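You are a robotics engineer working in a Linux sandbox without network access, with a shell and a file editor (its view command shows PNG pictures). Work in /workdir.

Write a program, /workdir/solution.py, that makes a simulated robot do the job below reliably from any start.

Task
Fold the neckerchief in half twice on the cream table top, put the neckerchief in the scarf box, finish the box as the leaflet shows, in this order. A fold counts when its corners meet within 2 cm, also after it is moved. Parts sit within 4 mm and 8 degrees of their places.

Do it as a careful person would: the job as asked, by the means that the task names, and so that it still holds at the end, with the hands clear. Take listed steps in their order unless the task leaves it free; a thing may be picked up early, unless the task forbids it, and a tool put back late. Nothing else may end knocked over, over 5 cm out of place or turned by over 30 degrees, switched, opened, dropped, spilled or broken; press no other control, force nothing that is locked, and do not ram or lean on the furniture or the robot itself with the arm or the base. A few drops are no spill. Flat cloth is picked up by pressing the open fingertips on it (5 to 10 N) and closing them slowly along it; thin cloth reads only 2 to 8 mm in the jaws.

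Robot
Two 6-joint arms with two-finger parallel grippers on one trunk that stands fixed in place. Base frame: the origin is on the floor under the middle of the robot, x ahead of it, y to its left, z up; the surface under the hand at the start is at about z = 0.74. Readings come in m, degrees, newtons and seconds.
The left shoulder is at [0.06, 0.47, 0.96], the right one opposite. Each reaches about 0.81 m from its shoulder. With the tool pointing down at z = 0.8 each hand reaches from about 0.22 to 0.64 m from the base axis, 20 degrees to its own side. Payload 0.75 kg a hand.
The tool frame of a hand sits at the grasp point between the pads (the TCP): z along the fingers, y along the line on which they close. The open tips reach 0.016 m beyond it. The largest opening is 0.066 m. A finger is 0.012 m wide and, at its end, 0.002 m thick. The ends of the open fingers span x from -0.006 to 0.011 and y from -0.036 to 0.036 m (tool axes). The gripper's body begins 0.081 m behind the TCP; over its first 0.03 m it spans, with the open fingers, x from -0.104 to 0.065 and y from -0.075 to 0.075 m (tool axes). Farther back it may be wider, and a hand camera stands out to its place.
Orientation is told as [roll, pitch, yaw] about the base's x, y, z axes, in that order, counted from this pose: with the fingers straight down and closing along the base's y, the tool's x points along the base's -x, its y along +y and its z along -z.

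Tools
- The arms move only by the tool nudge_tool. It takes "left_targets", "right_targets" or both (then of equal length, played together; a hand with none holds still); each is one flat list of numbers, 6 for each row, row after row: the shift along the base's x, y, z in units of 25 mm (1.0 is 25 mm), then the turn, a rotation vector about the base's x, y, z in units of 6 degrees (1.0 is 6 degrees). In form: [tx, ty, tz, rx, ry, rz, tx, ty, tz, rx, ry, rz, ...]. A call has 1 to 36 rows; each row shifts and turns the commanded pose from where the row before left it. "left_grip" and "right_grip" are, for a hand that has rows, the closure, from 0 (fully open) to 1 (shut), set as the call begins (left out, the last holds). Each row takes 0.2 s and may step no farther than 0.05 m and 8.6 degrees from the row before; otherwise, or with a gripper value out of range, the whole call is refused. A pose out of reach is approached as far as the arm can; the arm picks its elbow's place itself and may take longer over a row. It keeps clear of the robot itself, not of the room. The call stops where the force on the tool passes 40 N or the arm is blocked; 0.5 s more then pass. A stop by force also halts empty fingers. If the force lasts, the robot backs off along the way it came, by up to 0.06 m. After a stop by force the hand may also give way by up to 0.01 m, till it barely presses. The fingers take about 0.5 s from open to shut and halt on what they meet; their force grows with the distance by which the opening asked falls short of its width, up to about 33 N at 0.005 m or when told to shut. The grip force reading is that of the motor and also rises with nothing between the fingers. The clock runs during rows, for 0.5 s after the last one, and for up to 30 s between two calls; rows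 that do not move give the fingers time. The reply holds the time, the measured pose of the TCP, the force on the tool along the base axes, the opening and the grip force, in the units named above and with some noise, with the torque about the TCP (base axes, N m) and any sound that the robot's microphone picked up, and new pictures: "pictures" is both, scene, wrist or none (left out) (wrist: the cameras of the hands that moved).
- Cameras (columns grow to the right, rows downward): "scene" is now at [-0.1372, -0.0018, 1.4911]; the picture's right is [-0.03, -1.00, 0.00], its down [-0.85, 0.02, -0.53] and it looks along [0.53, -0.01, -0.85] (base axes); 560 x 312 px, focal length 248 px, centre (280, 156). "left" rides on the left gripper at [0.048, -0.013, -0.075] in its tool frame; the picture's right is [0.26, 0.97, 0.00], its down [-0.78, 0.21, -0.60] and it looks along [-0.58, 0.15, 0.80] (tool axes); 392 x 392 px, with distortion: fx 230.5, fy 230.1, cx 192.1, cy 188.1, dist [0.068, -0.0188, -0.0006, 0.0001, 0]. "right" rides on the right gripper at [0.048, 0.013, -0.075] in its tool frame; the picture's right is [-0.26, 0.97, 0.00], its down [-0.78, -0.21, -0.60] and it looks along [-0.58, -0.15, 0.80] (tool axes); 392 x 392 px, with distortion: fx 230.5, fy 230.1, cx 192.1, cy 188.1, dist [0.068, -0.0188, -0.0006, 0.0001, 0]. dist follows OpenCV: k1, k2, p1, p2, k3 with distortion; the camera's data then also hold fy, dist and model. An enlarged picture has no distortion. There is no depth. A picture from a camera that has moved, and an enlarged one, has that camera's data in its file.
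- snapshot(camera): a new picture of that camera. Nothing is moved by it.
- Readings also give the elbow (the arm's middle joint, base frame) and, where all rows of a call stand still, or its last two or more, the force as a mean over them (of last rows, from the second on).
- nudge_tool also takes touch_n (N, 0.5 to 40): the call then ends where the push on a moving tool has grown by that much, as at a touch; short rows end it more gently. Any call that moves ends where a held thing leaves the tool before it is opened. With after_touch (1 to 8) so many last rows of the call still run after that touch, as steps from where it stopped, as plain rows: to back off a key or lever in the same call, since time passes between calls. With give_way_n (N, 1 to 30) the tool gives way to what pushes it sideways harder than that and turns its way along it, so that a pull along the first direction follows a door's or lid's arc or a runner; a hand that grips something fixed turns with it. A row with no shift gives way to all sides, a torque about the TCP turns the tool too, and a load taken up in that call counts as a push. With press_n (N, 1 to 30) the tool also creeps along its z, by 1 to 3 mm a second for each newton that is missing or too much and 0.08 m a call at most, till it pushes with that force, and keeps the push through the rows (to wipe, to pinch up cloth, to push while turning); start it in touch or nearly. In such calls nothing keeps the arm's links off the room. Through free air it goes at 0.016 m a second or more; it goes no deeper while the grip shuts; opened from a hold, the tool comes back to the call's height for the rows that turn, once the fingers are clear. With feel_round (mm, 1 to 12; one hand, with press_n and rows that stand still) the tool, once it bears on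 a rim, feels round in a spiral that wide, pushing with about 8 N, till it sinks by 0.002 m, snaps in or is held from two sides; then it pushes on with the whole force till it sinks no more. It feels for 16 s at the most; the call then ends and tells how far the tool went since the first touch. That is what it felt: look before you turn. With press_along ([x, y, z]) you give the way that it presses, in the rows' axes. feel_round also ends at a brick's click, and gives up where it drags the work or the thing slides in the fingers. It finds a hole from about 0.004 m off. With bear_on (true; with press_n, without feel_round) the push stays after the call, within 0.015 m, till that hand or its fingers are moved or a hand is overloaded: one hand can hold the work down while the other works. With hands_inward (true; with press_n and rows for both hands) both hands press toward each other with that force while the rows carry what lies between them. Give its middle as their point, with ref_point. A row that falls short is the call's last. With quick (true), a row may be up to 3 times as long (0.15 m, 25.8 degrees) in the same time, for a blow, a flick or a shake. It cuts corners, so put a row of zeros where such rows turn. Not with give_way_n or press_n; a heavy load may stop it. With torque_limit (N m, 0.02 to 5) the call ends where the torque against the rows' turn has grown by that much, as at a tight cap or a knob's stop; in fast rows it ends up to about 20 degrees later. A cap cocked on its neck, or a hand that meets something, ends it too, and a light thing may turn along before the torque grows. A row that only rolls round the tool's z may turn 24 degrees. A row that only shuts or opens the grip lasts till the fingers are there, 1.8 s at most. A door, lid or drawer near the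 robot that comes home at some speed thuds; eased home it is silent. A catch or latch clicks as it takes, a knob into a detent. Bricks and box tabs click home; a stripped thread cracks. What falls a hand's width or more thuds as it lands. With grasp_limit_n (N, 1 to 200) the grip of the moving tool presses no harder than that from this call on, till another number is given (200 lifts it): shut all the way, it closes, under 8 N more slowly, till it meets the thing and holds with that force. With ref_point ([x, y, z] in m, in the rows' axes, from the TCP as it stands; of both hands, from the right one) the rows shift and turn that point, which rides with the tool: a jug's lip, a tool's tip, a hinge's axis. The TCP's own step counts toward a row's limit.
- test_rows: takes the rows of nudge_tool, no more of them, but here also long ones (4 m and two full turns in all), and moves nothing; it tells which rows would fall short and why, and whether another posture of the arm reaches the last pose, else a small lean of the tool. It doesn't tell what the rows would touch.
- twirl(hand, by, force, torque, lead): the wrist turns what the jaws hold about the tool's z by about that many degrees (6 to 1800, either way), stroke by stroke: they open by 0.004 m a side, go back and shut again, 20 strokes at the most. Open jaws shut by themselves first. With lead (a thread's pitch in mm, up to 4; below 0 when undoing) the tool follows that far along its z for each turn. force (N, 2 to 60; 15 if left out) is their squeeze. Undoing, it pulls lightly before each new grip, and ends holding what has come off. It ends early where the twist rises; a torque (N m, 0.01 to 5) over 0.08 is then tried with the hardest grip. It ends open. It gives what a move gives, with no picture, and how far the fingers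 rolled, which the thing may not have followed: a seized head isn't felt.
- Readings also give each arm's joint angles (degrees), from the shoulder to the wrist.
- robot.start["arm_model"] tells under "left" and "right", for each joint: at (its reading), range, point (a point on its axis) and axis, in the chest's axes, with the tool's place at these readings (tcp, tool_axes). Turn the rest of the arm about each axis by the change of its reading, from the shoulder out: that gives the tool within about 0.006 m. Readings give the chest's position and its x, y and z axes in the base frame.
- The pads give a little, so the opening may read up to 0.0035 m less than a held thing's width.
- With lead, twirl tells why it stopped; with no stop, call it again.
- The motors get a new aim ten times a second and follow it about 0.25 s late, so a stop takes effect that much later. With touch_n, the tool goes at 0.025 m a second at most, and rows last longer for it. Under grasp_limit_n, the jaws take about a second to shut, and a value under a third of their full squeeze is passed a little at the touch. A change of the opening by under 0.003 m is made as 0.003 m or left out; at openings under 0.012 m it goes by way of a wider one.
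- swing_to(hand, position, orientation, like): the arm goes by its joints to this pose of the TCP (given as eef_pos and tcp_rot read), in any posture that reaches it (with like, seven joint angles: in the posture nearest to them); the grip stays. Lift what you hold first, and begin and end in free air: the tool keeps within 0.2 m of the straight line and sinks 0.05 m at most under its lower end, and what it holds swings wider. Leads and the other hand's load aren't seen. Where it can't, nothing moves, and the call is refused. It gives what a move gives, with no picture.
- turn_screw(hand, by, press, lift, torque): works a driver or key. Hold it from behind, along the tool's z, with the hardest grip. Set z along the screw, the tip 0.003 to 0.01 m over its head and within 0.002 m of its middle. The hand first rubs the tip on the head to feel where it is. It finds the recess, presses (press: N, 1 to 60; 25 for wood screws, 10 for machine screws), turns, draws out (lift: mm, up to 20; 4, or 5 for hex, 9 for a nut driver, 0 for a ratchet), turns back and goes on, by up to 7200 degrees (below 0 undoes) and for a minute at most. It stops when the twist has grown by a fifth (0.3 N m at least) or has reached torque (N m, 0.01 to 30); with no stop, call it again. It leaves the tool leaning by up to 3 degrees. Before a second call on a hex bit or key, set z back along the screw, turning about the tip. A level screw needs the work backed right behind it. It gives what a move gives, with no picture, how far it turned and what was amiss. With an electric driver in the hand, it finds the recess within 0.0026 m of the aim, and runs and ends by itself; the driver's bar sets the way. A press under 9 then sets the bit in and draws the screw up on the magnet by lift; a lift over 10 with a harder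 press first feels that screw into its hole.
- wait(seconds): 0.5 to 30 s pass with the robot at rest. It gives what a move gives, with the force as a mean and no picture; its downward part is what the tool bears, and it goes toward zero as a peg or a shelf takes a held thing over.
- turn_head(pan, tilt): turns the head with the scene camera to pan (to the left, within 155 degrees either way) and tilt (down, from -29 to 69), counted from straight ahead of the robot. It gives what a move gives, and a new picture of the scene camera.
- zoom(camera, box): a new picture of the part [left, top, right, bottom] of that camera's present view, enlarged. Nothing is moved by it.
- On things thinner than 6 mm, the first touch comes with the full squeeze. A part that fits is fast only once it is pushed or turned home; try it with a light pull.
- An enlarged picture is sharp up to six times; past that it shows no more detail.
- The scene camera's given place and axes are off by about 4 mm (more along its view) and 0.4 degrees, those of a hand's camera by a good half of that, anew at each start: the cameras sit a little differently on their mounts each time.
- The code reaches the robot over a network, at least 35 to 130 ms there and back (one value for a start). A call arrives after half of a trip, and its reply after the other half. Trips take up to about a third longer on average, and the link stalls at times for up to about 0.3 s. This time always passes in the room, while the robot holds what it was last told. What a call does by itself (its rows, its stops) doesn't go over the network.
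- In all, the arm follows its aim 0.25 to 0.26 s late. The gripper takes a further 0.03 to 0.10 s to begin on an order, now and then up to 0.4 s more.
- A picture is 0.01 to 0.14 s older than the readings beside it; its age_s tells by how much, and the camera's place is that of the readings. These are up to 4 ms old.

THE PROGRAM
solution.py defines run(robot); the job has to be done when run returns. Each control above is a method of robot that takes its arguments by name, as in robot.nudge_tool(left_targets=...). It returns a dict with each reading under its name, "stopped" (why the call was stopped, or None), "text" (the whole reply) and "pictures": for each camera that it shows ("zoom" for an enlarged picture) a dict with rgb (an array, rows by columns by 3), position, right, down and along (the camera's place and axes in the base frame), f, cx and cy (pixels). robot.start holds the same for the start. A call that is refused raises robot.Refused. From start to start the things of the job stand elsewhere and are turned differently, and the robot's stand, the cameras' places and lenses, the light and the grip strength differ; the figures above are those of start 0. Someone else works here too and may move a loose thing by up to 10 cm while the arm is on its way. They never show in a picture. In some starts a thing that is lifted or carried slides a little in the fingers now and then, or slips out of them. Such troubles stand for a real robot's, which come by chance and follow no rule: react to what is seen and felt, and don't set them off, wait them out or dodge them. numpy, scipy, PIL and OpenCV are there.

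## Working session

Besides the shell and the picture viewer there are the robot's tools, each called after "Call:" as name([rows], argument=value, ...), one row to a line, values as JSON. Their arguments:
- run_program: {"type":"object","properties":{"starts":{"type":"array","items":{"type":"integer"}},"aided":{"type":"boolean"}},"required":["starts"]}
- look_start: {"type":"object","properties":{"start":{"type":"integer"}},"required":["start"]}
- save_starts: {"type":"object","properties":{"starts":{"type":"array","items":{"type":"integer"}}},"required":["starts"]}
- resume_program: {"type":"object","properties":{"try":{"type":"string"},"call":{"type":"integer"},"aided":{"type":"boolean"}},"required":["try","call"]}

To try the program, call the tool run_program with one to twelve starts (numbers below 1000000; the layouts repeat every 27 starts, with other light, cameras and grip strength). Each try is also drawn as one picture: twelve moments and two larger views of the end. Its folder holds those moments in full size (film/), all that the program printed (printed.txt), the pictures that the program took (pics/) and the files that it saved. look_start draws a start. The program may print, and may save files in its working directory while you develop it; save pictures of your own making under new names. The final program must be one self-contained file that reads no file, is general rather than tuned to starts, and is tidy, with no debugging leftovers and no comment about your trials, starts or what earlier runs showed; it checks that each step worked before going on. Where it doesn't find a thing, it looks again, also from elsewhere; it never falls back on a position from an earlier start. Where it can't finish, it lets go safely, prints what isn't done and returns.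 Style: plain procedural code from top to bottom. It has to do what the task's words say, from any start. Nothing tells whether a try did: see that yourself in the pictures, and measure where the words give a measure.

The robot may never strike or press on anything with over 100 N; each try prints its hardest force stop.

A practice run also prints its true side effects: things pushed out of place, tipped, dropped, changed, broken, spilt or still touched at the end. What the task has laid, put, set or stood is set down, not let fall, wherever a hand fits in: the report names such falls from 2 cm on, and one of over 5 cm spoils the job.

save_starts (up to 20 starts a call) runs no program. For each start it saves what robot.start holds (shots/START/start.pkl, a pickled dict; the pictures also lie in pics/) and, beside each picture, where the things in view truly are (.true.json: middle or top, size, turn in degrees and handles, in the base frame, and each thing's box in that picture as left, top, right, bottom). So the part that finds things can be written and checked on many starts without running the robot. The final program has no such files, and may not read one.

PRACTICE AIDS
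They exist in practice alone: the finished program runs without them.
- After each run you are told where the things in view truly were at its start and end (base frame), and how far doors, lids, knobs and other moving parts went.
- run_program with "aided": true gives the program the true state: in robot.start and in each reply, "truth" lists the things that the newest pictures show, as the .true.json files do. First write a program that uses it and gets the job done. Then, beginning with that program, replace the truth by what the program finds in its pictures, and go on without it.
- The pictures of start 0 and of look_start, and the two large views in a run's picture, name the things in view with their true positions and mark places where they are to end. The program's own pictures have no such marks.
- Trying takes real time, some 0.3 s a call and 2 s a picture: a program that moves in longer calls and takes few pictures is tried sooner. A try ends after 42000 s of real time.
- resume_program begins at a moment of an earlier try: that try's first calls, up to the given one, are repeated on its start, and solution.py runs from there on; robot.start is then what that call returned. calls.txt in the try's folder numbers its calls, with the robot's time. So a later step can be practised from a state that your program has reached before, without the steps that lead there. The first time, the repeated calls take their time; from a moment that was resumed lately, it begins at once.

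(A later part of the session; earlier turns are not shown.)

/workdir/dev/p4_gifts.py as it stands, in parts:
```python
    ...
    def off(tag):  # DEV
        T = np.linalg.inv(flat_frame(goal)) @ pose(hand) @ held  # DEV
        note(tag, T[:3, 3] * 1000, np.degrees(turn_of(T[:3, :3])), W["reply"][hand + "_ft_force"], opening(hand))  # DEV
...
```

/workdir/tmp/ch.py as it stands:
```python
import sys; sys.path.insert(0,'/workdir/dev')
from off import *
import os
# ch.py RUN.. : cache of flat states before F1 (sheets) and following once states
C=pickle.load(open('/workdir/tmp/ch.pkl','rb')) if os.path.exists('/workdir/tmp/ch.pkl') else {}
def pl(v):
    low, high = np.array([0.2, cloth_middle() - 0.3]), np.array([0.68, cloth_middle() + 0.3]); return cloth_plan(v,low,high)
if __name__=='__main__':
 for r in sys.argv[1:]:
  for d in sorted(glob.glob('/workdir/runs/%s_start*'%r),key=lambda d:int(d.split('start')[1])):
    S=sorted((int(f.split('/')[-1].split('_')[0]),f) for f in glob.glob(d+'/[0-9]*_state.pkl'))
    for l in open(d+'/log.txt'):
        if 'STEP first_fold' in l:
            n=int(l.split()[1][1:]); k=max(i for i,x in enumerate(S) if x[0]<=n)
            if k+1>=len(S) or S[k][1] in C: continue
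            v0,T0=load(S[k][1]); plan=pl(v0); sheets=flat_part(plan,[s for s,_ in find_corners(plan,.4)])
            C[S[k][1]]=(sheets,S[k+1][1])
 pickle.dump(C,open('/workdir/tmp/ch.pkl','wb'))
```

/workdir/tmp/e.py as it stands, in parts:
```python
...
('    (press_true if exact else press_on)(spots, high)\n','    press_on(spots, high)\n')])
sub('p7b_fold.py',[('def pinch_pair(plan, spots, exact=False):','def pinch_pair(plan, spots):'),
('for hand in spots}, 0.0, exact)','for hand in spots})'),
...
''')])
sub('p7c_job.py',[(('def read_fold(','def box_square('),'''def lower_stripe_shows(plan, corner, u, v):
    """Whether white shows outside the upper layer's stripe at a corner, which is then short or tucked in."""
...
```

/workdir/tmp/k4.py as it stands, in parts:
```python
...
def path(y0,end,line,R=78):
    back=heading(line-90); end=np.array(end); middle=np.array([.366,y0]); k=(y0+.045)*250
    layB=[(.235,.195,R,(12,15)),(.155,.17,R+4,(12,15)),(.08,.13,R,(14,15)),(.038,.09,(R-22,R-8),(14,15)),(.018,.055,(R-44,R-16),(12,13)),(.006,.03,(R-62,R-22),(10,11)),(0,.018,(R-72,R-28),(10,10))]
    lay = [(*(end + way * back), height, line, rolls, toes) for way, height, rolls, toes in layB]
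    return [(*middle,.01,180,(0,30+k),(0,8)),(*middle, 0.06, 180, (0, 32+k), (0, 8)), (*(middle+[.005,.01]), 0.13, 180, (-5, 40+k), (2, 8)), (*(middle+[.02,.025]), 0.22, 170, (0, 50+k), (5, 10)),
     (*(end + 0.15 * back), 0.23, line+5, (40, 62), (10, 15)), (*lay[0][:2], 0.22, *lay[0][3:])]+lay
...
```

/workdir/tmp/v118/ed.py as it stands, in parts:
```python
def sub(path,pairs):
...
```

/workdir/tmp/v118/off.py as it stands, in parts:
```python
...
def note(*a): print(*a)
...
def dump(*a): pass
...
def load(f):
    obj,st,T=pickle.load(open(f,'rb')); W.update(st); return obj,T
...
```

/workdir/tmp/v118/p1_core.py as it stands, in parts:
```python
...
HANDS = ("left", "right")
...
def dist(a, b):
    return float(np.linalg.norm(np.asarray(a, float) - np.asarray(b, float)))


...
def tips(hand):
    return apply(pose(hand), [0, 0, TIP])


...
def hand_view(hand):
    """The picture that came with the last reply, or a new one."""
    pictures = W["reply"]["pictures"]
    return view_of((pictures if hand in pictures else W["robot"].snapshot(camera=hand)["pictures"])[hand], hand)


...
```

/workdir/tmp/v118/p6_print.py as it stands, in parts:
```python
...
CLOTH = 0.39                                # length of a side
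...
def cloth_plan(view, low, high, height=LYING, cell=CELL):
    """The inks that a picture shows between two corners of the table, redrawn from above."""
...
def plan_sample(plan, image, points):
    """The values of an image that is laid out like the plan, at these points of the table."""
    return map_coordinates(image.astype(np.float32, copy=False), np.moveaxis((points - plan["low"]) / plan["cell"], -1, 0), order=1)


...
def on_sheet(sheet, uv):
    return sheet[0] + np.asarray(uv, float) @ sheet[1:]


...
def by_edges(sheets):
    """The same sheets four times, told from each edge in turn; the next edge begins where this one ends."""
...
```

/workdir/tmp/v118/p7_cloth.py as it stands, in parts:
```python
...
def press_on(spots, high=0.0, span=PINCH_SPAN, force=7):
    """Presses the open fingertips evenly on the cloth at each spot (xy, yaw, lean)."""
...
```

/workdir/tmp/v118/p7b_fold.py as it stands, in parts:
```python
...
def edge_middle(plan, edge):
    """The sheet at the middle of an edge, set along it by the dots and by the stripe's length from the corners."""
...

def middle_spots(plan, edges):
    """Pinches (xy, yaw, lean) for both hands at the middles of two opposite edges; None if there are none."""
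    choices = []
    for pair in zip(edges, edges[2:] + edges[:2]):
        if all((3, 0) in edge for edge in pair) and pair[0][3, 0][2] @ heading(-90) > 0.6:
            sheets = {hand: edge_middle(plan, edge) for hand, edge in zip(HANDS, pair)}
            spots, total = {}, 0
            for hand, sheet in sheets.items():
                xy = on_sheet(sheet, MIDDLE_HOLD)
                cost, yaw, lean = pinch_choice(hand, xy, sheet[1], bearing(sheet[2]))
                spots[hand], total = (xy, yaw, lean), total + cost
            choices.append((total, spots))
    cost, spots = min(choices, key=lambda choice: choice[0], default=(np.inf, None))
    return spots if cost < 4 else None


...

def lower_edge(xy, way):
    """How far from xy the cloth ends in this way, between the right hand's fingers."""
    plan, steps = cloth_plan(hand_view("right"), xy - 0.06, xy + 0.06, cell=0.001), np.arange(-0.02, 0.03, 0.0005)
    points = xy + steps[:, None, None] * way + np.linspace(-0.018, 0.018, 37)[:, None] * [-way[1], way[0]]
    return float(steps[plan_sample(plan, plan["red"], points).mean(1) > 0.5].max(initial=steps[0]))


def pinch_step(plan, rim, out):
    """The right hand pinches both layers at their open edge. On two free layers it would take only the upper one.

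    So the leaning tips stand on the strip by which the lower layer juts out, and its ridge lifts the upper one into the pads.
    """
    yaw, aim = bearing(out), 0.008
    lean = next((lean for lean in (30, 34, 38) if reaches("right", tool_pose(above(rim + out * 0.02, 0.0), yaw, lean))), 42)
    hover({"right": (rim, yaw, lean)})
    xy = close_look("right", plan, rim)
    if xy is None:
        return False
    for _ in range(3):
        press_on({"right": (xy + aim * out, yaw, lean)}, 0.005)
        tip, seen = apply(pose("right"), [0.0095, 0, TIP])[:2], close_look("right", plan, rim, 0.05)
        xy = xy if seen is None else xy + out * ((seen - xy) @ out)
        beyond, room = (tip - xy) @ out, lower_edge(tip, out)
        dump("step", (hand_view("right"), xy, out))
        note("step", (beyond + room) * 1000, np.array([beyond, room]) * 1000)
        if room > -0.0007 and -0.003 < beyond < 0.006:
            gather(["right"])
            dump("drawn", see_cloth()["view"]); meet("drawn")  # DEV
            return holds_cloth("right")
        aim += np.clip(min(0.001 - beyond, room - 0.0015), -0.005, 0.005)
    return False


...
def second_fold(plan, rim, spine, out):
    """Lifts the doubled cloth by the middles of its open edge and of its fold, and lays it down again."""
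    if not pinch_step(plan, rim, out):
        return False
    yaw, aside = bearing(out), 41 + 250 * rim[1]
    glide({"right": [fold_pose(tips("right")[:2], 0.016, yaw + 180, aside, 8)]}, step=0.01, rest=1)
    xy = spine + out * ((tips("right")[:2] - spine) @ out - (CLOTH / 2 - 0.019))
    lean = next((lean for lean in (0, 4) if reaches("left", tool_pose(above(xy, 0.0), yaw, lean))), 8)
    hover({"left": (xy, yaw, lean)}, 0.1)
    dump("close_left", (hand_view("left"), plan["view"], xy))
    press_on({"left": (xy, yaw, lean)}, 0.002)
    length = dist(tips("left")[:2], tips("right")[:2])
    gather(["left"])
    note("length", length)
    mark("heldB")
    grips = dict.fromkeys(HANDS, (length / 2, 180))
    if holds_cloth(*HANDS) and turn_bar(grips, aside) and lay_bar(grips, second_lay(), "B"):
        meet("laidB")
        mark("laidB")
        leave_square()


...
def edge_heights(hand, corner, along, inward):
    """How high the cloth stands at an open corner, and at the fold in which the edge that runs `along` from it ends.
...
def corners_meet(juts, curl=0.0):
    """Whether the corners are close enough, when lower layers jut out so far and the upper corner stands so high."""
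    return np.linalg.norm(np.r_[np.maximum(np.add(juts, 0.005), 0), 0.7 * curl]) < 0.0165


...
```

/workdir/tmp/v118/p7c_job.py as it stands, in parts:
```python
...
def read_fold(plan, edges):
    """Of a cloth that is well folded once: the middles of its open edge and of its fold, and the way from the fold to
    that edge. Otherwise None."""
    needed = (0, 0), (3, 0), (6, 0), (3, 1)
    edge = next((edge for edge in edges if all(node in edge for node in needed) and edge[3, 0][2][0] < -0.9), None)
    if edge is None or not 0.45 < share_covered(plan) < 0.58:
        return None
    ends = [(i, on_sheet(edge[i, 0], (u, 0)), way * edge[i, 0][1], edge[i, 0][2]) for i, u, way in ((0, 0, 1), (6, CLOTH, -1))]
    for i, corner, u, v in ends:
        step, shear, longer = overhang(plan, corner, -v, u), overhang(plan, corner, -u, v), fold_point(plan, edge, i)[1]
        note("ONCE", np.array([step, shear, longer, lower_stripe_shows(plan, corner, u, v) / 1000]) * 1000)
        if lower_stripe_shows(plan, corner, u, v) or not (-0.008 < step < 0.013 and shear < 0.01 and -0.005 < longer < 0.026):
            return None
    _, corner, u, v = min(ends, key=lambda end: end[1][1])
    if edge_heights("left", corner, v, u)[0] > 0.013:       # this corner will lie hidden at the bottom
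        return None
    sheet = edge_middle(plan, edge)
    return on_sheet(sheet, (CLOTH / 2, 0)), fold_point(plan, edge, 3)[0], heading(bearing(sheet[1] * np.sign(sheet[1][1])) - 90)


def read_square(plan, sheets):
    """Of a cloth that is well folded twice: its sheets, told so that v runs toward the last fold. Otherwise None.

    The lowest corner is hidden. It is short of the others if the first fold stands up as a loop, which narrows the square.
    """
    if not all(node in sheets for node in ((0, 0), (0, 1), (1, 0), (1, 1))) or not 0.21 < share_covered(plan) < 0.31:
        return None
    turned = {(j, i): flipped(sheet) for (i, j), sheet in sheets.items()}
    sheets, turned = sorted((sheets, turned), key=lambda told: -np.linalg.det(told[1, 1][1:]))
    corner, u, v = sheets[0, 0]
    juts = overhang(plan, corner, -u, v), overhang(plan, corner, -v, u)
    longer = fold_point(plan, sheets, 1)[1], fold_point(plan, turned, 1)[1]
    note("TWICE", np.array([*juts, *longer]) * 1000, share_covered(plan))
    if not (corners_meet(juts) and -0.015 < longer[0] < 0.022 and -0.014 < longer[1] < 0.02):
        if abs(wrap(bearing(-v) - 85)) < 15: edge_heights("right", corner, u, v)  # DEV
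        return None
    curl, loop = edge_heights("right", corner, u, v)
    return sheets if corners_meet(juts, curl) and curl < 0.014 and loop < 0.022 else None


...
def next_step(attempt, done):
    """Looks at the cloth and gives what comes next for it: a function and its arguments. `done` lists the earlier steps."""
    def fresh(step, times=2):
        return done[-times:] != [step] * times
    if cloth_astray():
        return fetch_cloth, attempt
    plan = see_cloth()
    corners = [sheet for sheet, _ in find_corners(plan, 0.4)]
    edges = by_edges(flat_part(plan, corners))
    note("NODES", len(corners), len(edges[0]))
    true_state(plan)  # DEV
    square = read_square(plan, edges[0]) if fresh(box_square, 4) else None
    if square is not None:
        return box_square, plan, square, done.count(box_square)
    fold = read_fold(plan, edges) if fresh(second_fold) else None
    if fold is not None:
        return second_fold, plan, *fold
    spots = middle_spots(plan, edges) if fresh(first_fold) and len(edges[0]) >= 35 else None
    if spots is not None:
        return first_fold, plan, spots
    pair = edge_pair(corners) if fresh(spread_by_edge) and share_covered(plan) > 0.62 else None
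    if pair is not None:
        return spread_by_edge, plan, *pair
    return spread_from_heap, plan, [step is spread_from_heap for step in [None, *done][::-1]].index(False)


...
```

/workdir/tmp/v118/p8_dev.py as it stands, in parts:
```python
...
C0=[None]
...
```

View /workdir/tmp/a.png

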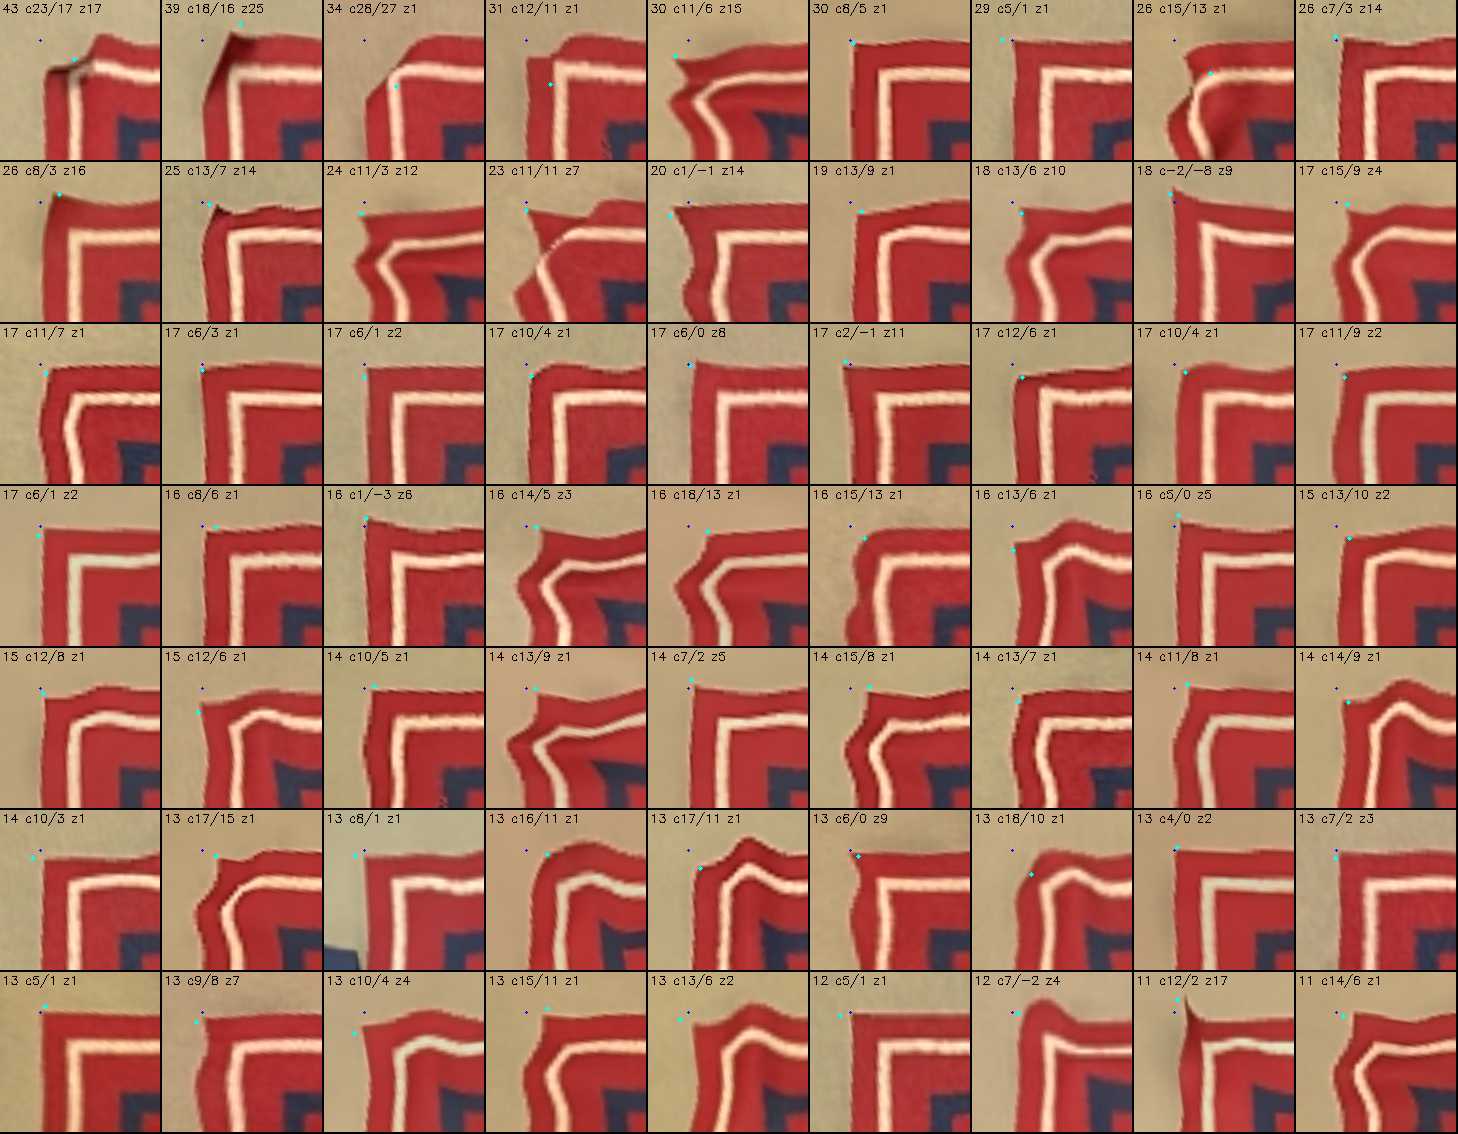

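```bash
cd /workdir; cat > tmp/ch4.py <<'EOF'
import sys; sys.path.insert(0,'/workdir/tmp')
from ch import *
def neck(plan,sheet):
    uv=np.mgrid[-.02:.06:.0005,-.02:.06:.0005].transpose(1,2,0)
    red=(plan_sample(plan,plan['red'],on_sheet(sheet,uv))>.5).astype(np.uint8)
    depth=cv2.distanceTransform(red,cv2.DIST_L2,5)
    for w in range(1,20):
        n,lab=cv2.connectedComponents((depth>=w).astype(np.uint8))
        a,b=lab[150,:72],lab[:72,150]
        if not len(np.intersect1d(a[a>0],b[b>0])): return w-1
    return w
rows=[]
for f,(sheets,f1) in C.items():
    v1,T1=load(f1); v0,T0=load(f); C0,C1=(np.array(T['neckerchief']['own_corners']) for T in(T0,T1)); plan=pl(v0)
    E=by_edges(sheets)
    far=np.argsort(-C0[:,0])[:2]; far=far[np.argsort(-C0[far,1])]; near=[k for k in np.argsort(-C0[:,1]) if k not in far]
    for a,b,s in zip(far,near,'LR'):
        w=-1
        for e in E:
            if (0,0) in e and dist(e[0,0][0],C0[a,:2])<.08: w=neck(plan,e[0,0])
        rows.append((round(dist(C1[a],C1[b])*1000),w))
rows.sort(); print(' '.join('%d:%d'%r for r in rows))
EOF
time python3 tmp/ch4.py
```

```text
6:-1 6:4 6:8 7:8 8:6 8:6 9:7 9:7 9:8 9:8 9:9 10:-1 10:6 10:7 10:7 10:8 11:7 11:8 11:8 11:8 11:8 11:10 12:4 12:6 12:7 13:7 13:7 13:8 13:8 13:8 13:9 13:10 14:-1 14:-1 14:4 14:4 14:5 14:5 14:6 14:6 14:6 14:7 14:7 14:8 14:8 14:8 14:8 14:10 15:-1 15:4 15:8 16:4 16:4 16:7 16:7 16:7 16:8 16:8 17:4 17:8 17:8 17:8 17:8 17:9 17:10 18:4 18:6 18:8 18:8 18:8 18:9 18:9 19:7 20:6 21:8 22:-1 23:0 24:6 25:5 27:0 27:8 27:8 29:9 30:10 31:-1 31:1 31:5 34:0 35:-1 39:1 44:0 50:-1
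real	0m3.063s
user	0m2.730s
sys	0m0.632s
```

```bash
cd /workdir; cat dev/ed.py; cat > tmp/e1.py <<'EOF'
import sys; sys.path.insert(0,'/workdir/dev')
from ed import sub
sub('p7b_fold.py',[
('''def lower_edge(xy, way):
    """How far from xy the cloth ends in this way, between the right hand's fingers."""
    plan, steps = cloth_plan(hand_view("right"),''','''def lower_edge(hand, xy, way):
    """How far from xy the cloth ends in this way, between the hand's fingers."""
    plan, steps = cloth_plan(hand_view(hand),'''),
('lower_edge(tip, out)','lower_edge("right", tip, out)'),
('''    xy = spine + out * ((tips("right")[:2] - spine) @ out - (CLOTH / 2 - 0.019))
''','''    xy = spine + out * ((tips("right")[:2] - spine) @ out - (CLOTH / 2 - 0.012))
'''),
('''    press_on({"left": (xy, yaw, lean)}, 0.002)
    length''','''    note("spine", lower_edge("left", xy, -out) * 1000)
    xy -= out * np.clip(lower_edge("left", xy, -out) - 0.009, -0.012, 0.008)     # fingers that reach over the fold take both layers
    press_on({"left": (xy, yaw, lean)}, 0.002)
    dump("spine", (hand_view("left"), xy, out))
    length'''),
('''def middle_spots(plan, edges):''','''def far_corners_open(plan, edges):
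    """Whether the red hem runs unbroken round both far corners. One that is tucked under stays so through all the folding."""
    uv = np.moveaxis(np.mgrid[-0.02:0.056:0.0005, -0.02:0.056:0.0005], 0, -1)
    for sheet in sorted((edge[min(edge, key=sum)] for edge in edges), key=lambda sheet: -sheet[0, 0])[:2]:
        red = plan_sample(plan, plan["red"], on_sheet(sheet, uv)) > 0.5
        parts = cv2.connectedComponents(cv2.erode(red.astype(np.uint8), cv2.getStructuringElement(cv2.MORPH_ELLIPSE, (5, 5))))[1]
        if not np.intersect1d(parts[-1, :72], parts[:72, -1]).any():
            note("TUCKED", sheet[0])
            return False
    return True


def middle_spots(plan, edges):'''),
])
sub('p7c_job.py',[
(('''    _, corner, u, v = min(ends,''','''    sheet = edge_middle(plan, edge)
    return on_sheet(sheet, (CLOTH / 2, 0)), fold'''),'''    for hand, (_, corner, u, v) in zip(HANDS, sorted(ends, key=lambda end: end[1][1])):
        if edge_heights(hand, corner, v, u)[0] > 0.0085:    # a corner that curls up would tuck in, or stand off
            return None
'''),
('if not (corners_meet(juts) and -0.015','if not (corners_meet(juts) and juts[1] < 0.007 and -0.015'),
('curl < 0.014','curl < 0.007'),
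('and len(edges[0]) >= 35 else','and len(edges[0]) >= 35 and far_corners_open(plan, edges) else'),
])
EOF
python3 tmp/e1.py; grep -n "def read_fold" -A22 dev/p7c_job.py
cat > tmp/ch5.py <<'EOF'
import sys,re; sys.path.insert(0,'/workdir/tmp')
from ch import *
import off
off.note=lambda *a:0
rows=[]
for f,(sheets,f1) in C.items():
    v1,T1=load(f1); v0,T0=load(f); C0,C1=(np.array(T['neckerchief']['own_corners']) for T in(T0,T1)); plan=pl(v0)
    d=sorted(dist(C1[i],C1[j]) for i in range(4) for j in range(i))[1]
    rows.append((round(d*1000),far_corners_open(plan,by_edges(sheets))))
rows.sort(); print(' '.join('%d%s'%(r[0],'' if r[1] else 'X') for r in rows))
for d in sorted(glob.glob('/workdir/runs/118_start*')):
    L=open(d+'/log.txt').read().split('\n')
    for i,l in enumerate(L):
        p=l.split()
        if len(p)>2 and p[2]=='length':
            c=int(p[1][1:]); w=float(re.findall(r'[\d.]+',[x for x in L[:i] if 'pinched' in x][-1])[-1])
            pr=[x for x in L[:i] if ' pressed ' in x][-1]; o=np.array([float(x) for x in re.findall(r'-?[\d.]+',pr.split('array')[1])])
            F=sorted((int(f.split('/')[-1].split('_')[0]),f) for f in glob.glob(d+'/[0-9]*_close_left.pkl')); n,f=[x for x in F if x[0]<=c][-1]
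            (v,pv,xy),T=load(f); off.hand_view=lambda h:v
            e=lower_edge('left',xy,np.array([-1.,0]))*1000
            print(d[-7:],c,'w%.0f'%(w*1e4),'edge %.1f'%e,'off',o.round(1),'inside %.1f'%(e+o[0]),xy)
EOF
python3 tmp/ch5.py
```

```text
def sub(path,pairs):
    path='/workdir/dev/'+path; s=open(path).read()
    for a,b in pairs:
        if isinstance(a,tuple):
            i=s.index(a[0]); j=s.index(a[1],i) if a[1] else len(s); s=s[:i]+b+s[j:]
        else:
            assert a in s,a; s=s.replace(a,b)
    open(path,'w').write(s)
89:def read_fold(plan, edges):
90-    """Of a cloth that is well folded once: the middles of its open edge and of its fold, and the way from the fold to
91-    that edge. Otherwise None."""
92-    needed = (0, 0), (3, 0), (6, 0), (3, 1)
93-    edge = next((edge for edge in edges if all(node in edge for node in needed) and edge[3, 0][2][0] < -0.9), None)
94-    if edge is None or not 0.45 < share_covered(plan) < 0.58:
95-        return None
96-    ends = [(i, on_sheet(edge[i, 0], (u, 0)), way * edge[i, 0][1], edge[i, 0][2]) for i, u, way in ((0, 0, 1), (6, CLOTH, -1))]
97-    for i, corner, u, v in ends:
98-        step, shear, longer = overhang(plan, corner, -v, u), overhang(plan, corner, -u, v), fold_point(plan, edge, i)[1]
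99-        note("ONCE", np.array([step, shear, longer, lower_stripe_shows(plan, corner, u, v) / 1000]) * 1000)
100-        if lower_stripe_shows(plan, corner, u, v) or not (-0.008 < step < 0.013 and shear < 0.01 and -0.005 < longer < 0.026):
101-            return None
102-    for hand, (_, corner, u, v) in zip(HANDS, sorted(ends, key=lambda end: end[1][1])):
103-        if edge_heights(hand, corner, v, u)[0] > 0.0085:    # a corner that curls up would tuck in, or stand off
104-            return None
105-    sheet = edge_middle(plan, edge)
106-    return on_sheet(sheet, (CLOTH / 2, 0)), fold_point(plan, edge, 3)[0], heading(bearing(sheet[1] * np.sign(sheet[1][1])) - 90)
107-
108-
109-def read_square(plan, sheets):
110-    """Of a cloth that is well folded twice: its sheets, told so that v runs toward the last fold. Otherwise None.
111-
12X 13 14X 14 14 14 14 14 14 14 15 16X 16 16 16 16 16 17X 17 17 17 17 18 18 18 18 19 20 21 22X 23X 24 25 27X 27 27 29 30 31X 31X 31 34X 35X 39X 44X 50X
start28 486 w34 edge 13.0 off [ 0.5 -0.8  0.7] inside 13.5 [ 0.262 -0.045]
start36 646 w47 edge 6.5 off [ 1.1 -2.7 -0.3] inside 7.6 [ 0.264 -0.049]
start38 285 w24 edge 17.5 off [ 0.2 -1.8  0.7] inside 17.7 [ 0.27  -0.008]
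start39 332 w26 edge 19.0 off [ 0.2 -3.5 -0.6] inside 19.2 [ 0.28  -0.047]
start39 543 w22 edge 20.0 off [ 2.6 -3.1 -0.7] inside 22.6 [ 0.286 -0.044]
start41 371 w21 edge 3.5 off [ 1.7 -2.4  0.6] inside 5.2 [ 0.266 -0.044]
start43 297 w34 edge 9.0 off [ 1.3 -2.3  0.7] inside 10.3 [ 0.27  -0.057]
start43 568 w20 edge 15.0 off [ 2.7 -5.5  0.7] inside 17.7 [ 0.267 -0.059]
start44 332 w35 edge 9.0 off [ 1.8 -2.2 -0. ] inside 10.8 [ 0.263 -0.044]
start46 389 w22 edge 10.5 off [ 3.1 -2.4 -0.5] inside 13.6 [ 0.252 -0.05 ]
start51 249 w22 edge 12.0 off [ 0.8 -2.8  0.9] inside 12.8 [ 0.268 -0.075]
start51 528 w67 edge 18.0 off [ 0.3 -3.9  1.2] inside 18.3 [ 0.271 -0.075]
start52 427 w34 edge 16.5 off [-0.2 -1.7 -0.1] inside 16.3 [ 0.271 -0.044]
start53 306 w26 edge 12.0 off [ 1.4 -4.1 -0.5] inside 13.4 [ 0.264 -0.042]
```

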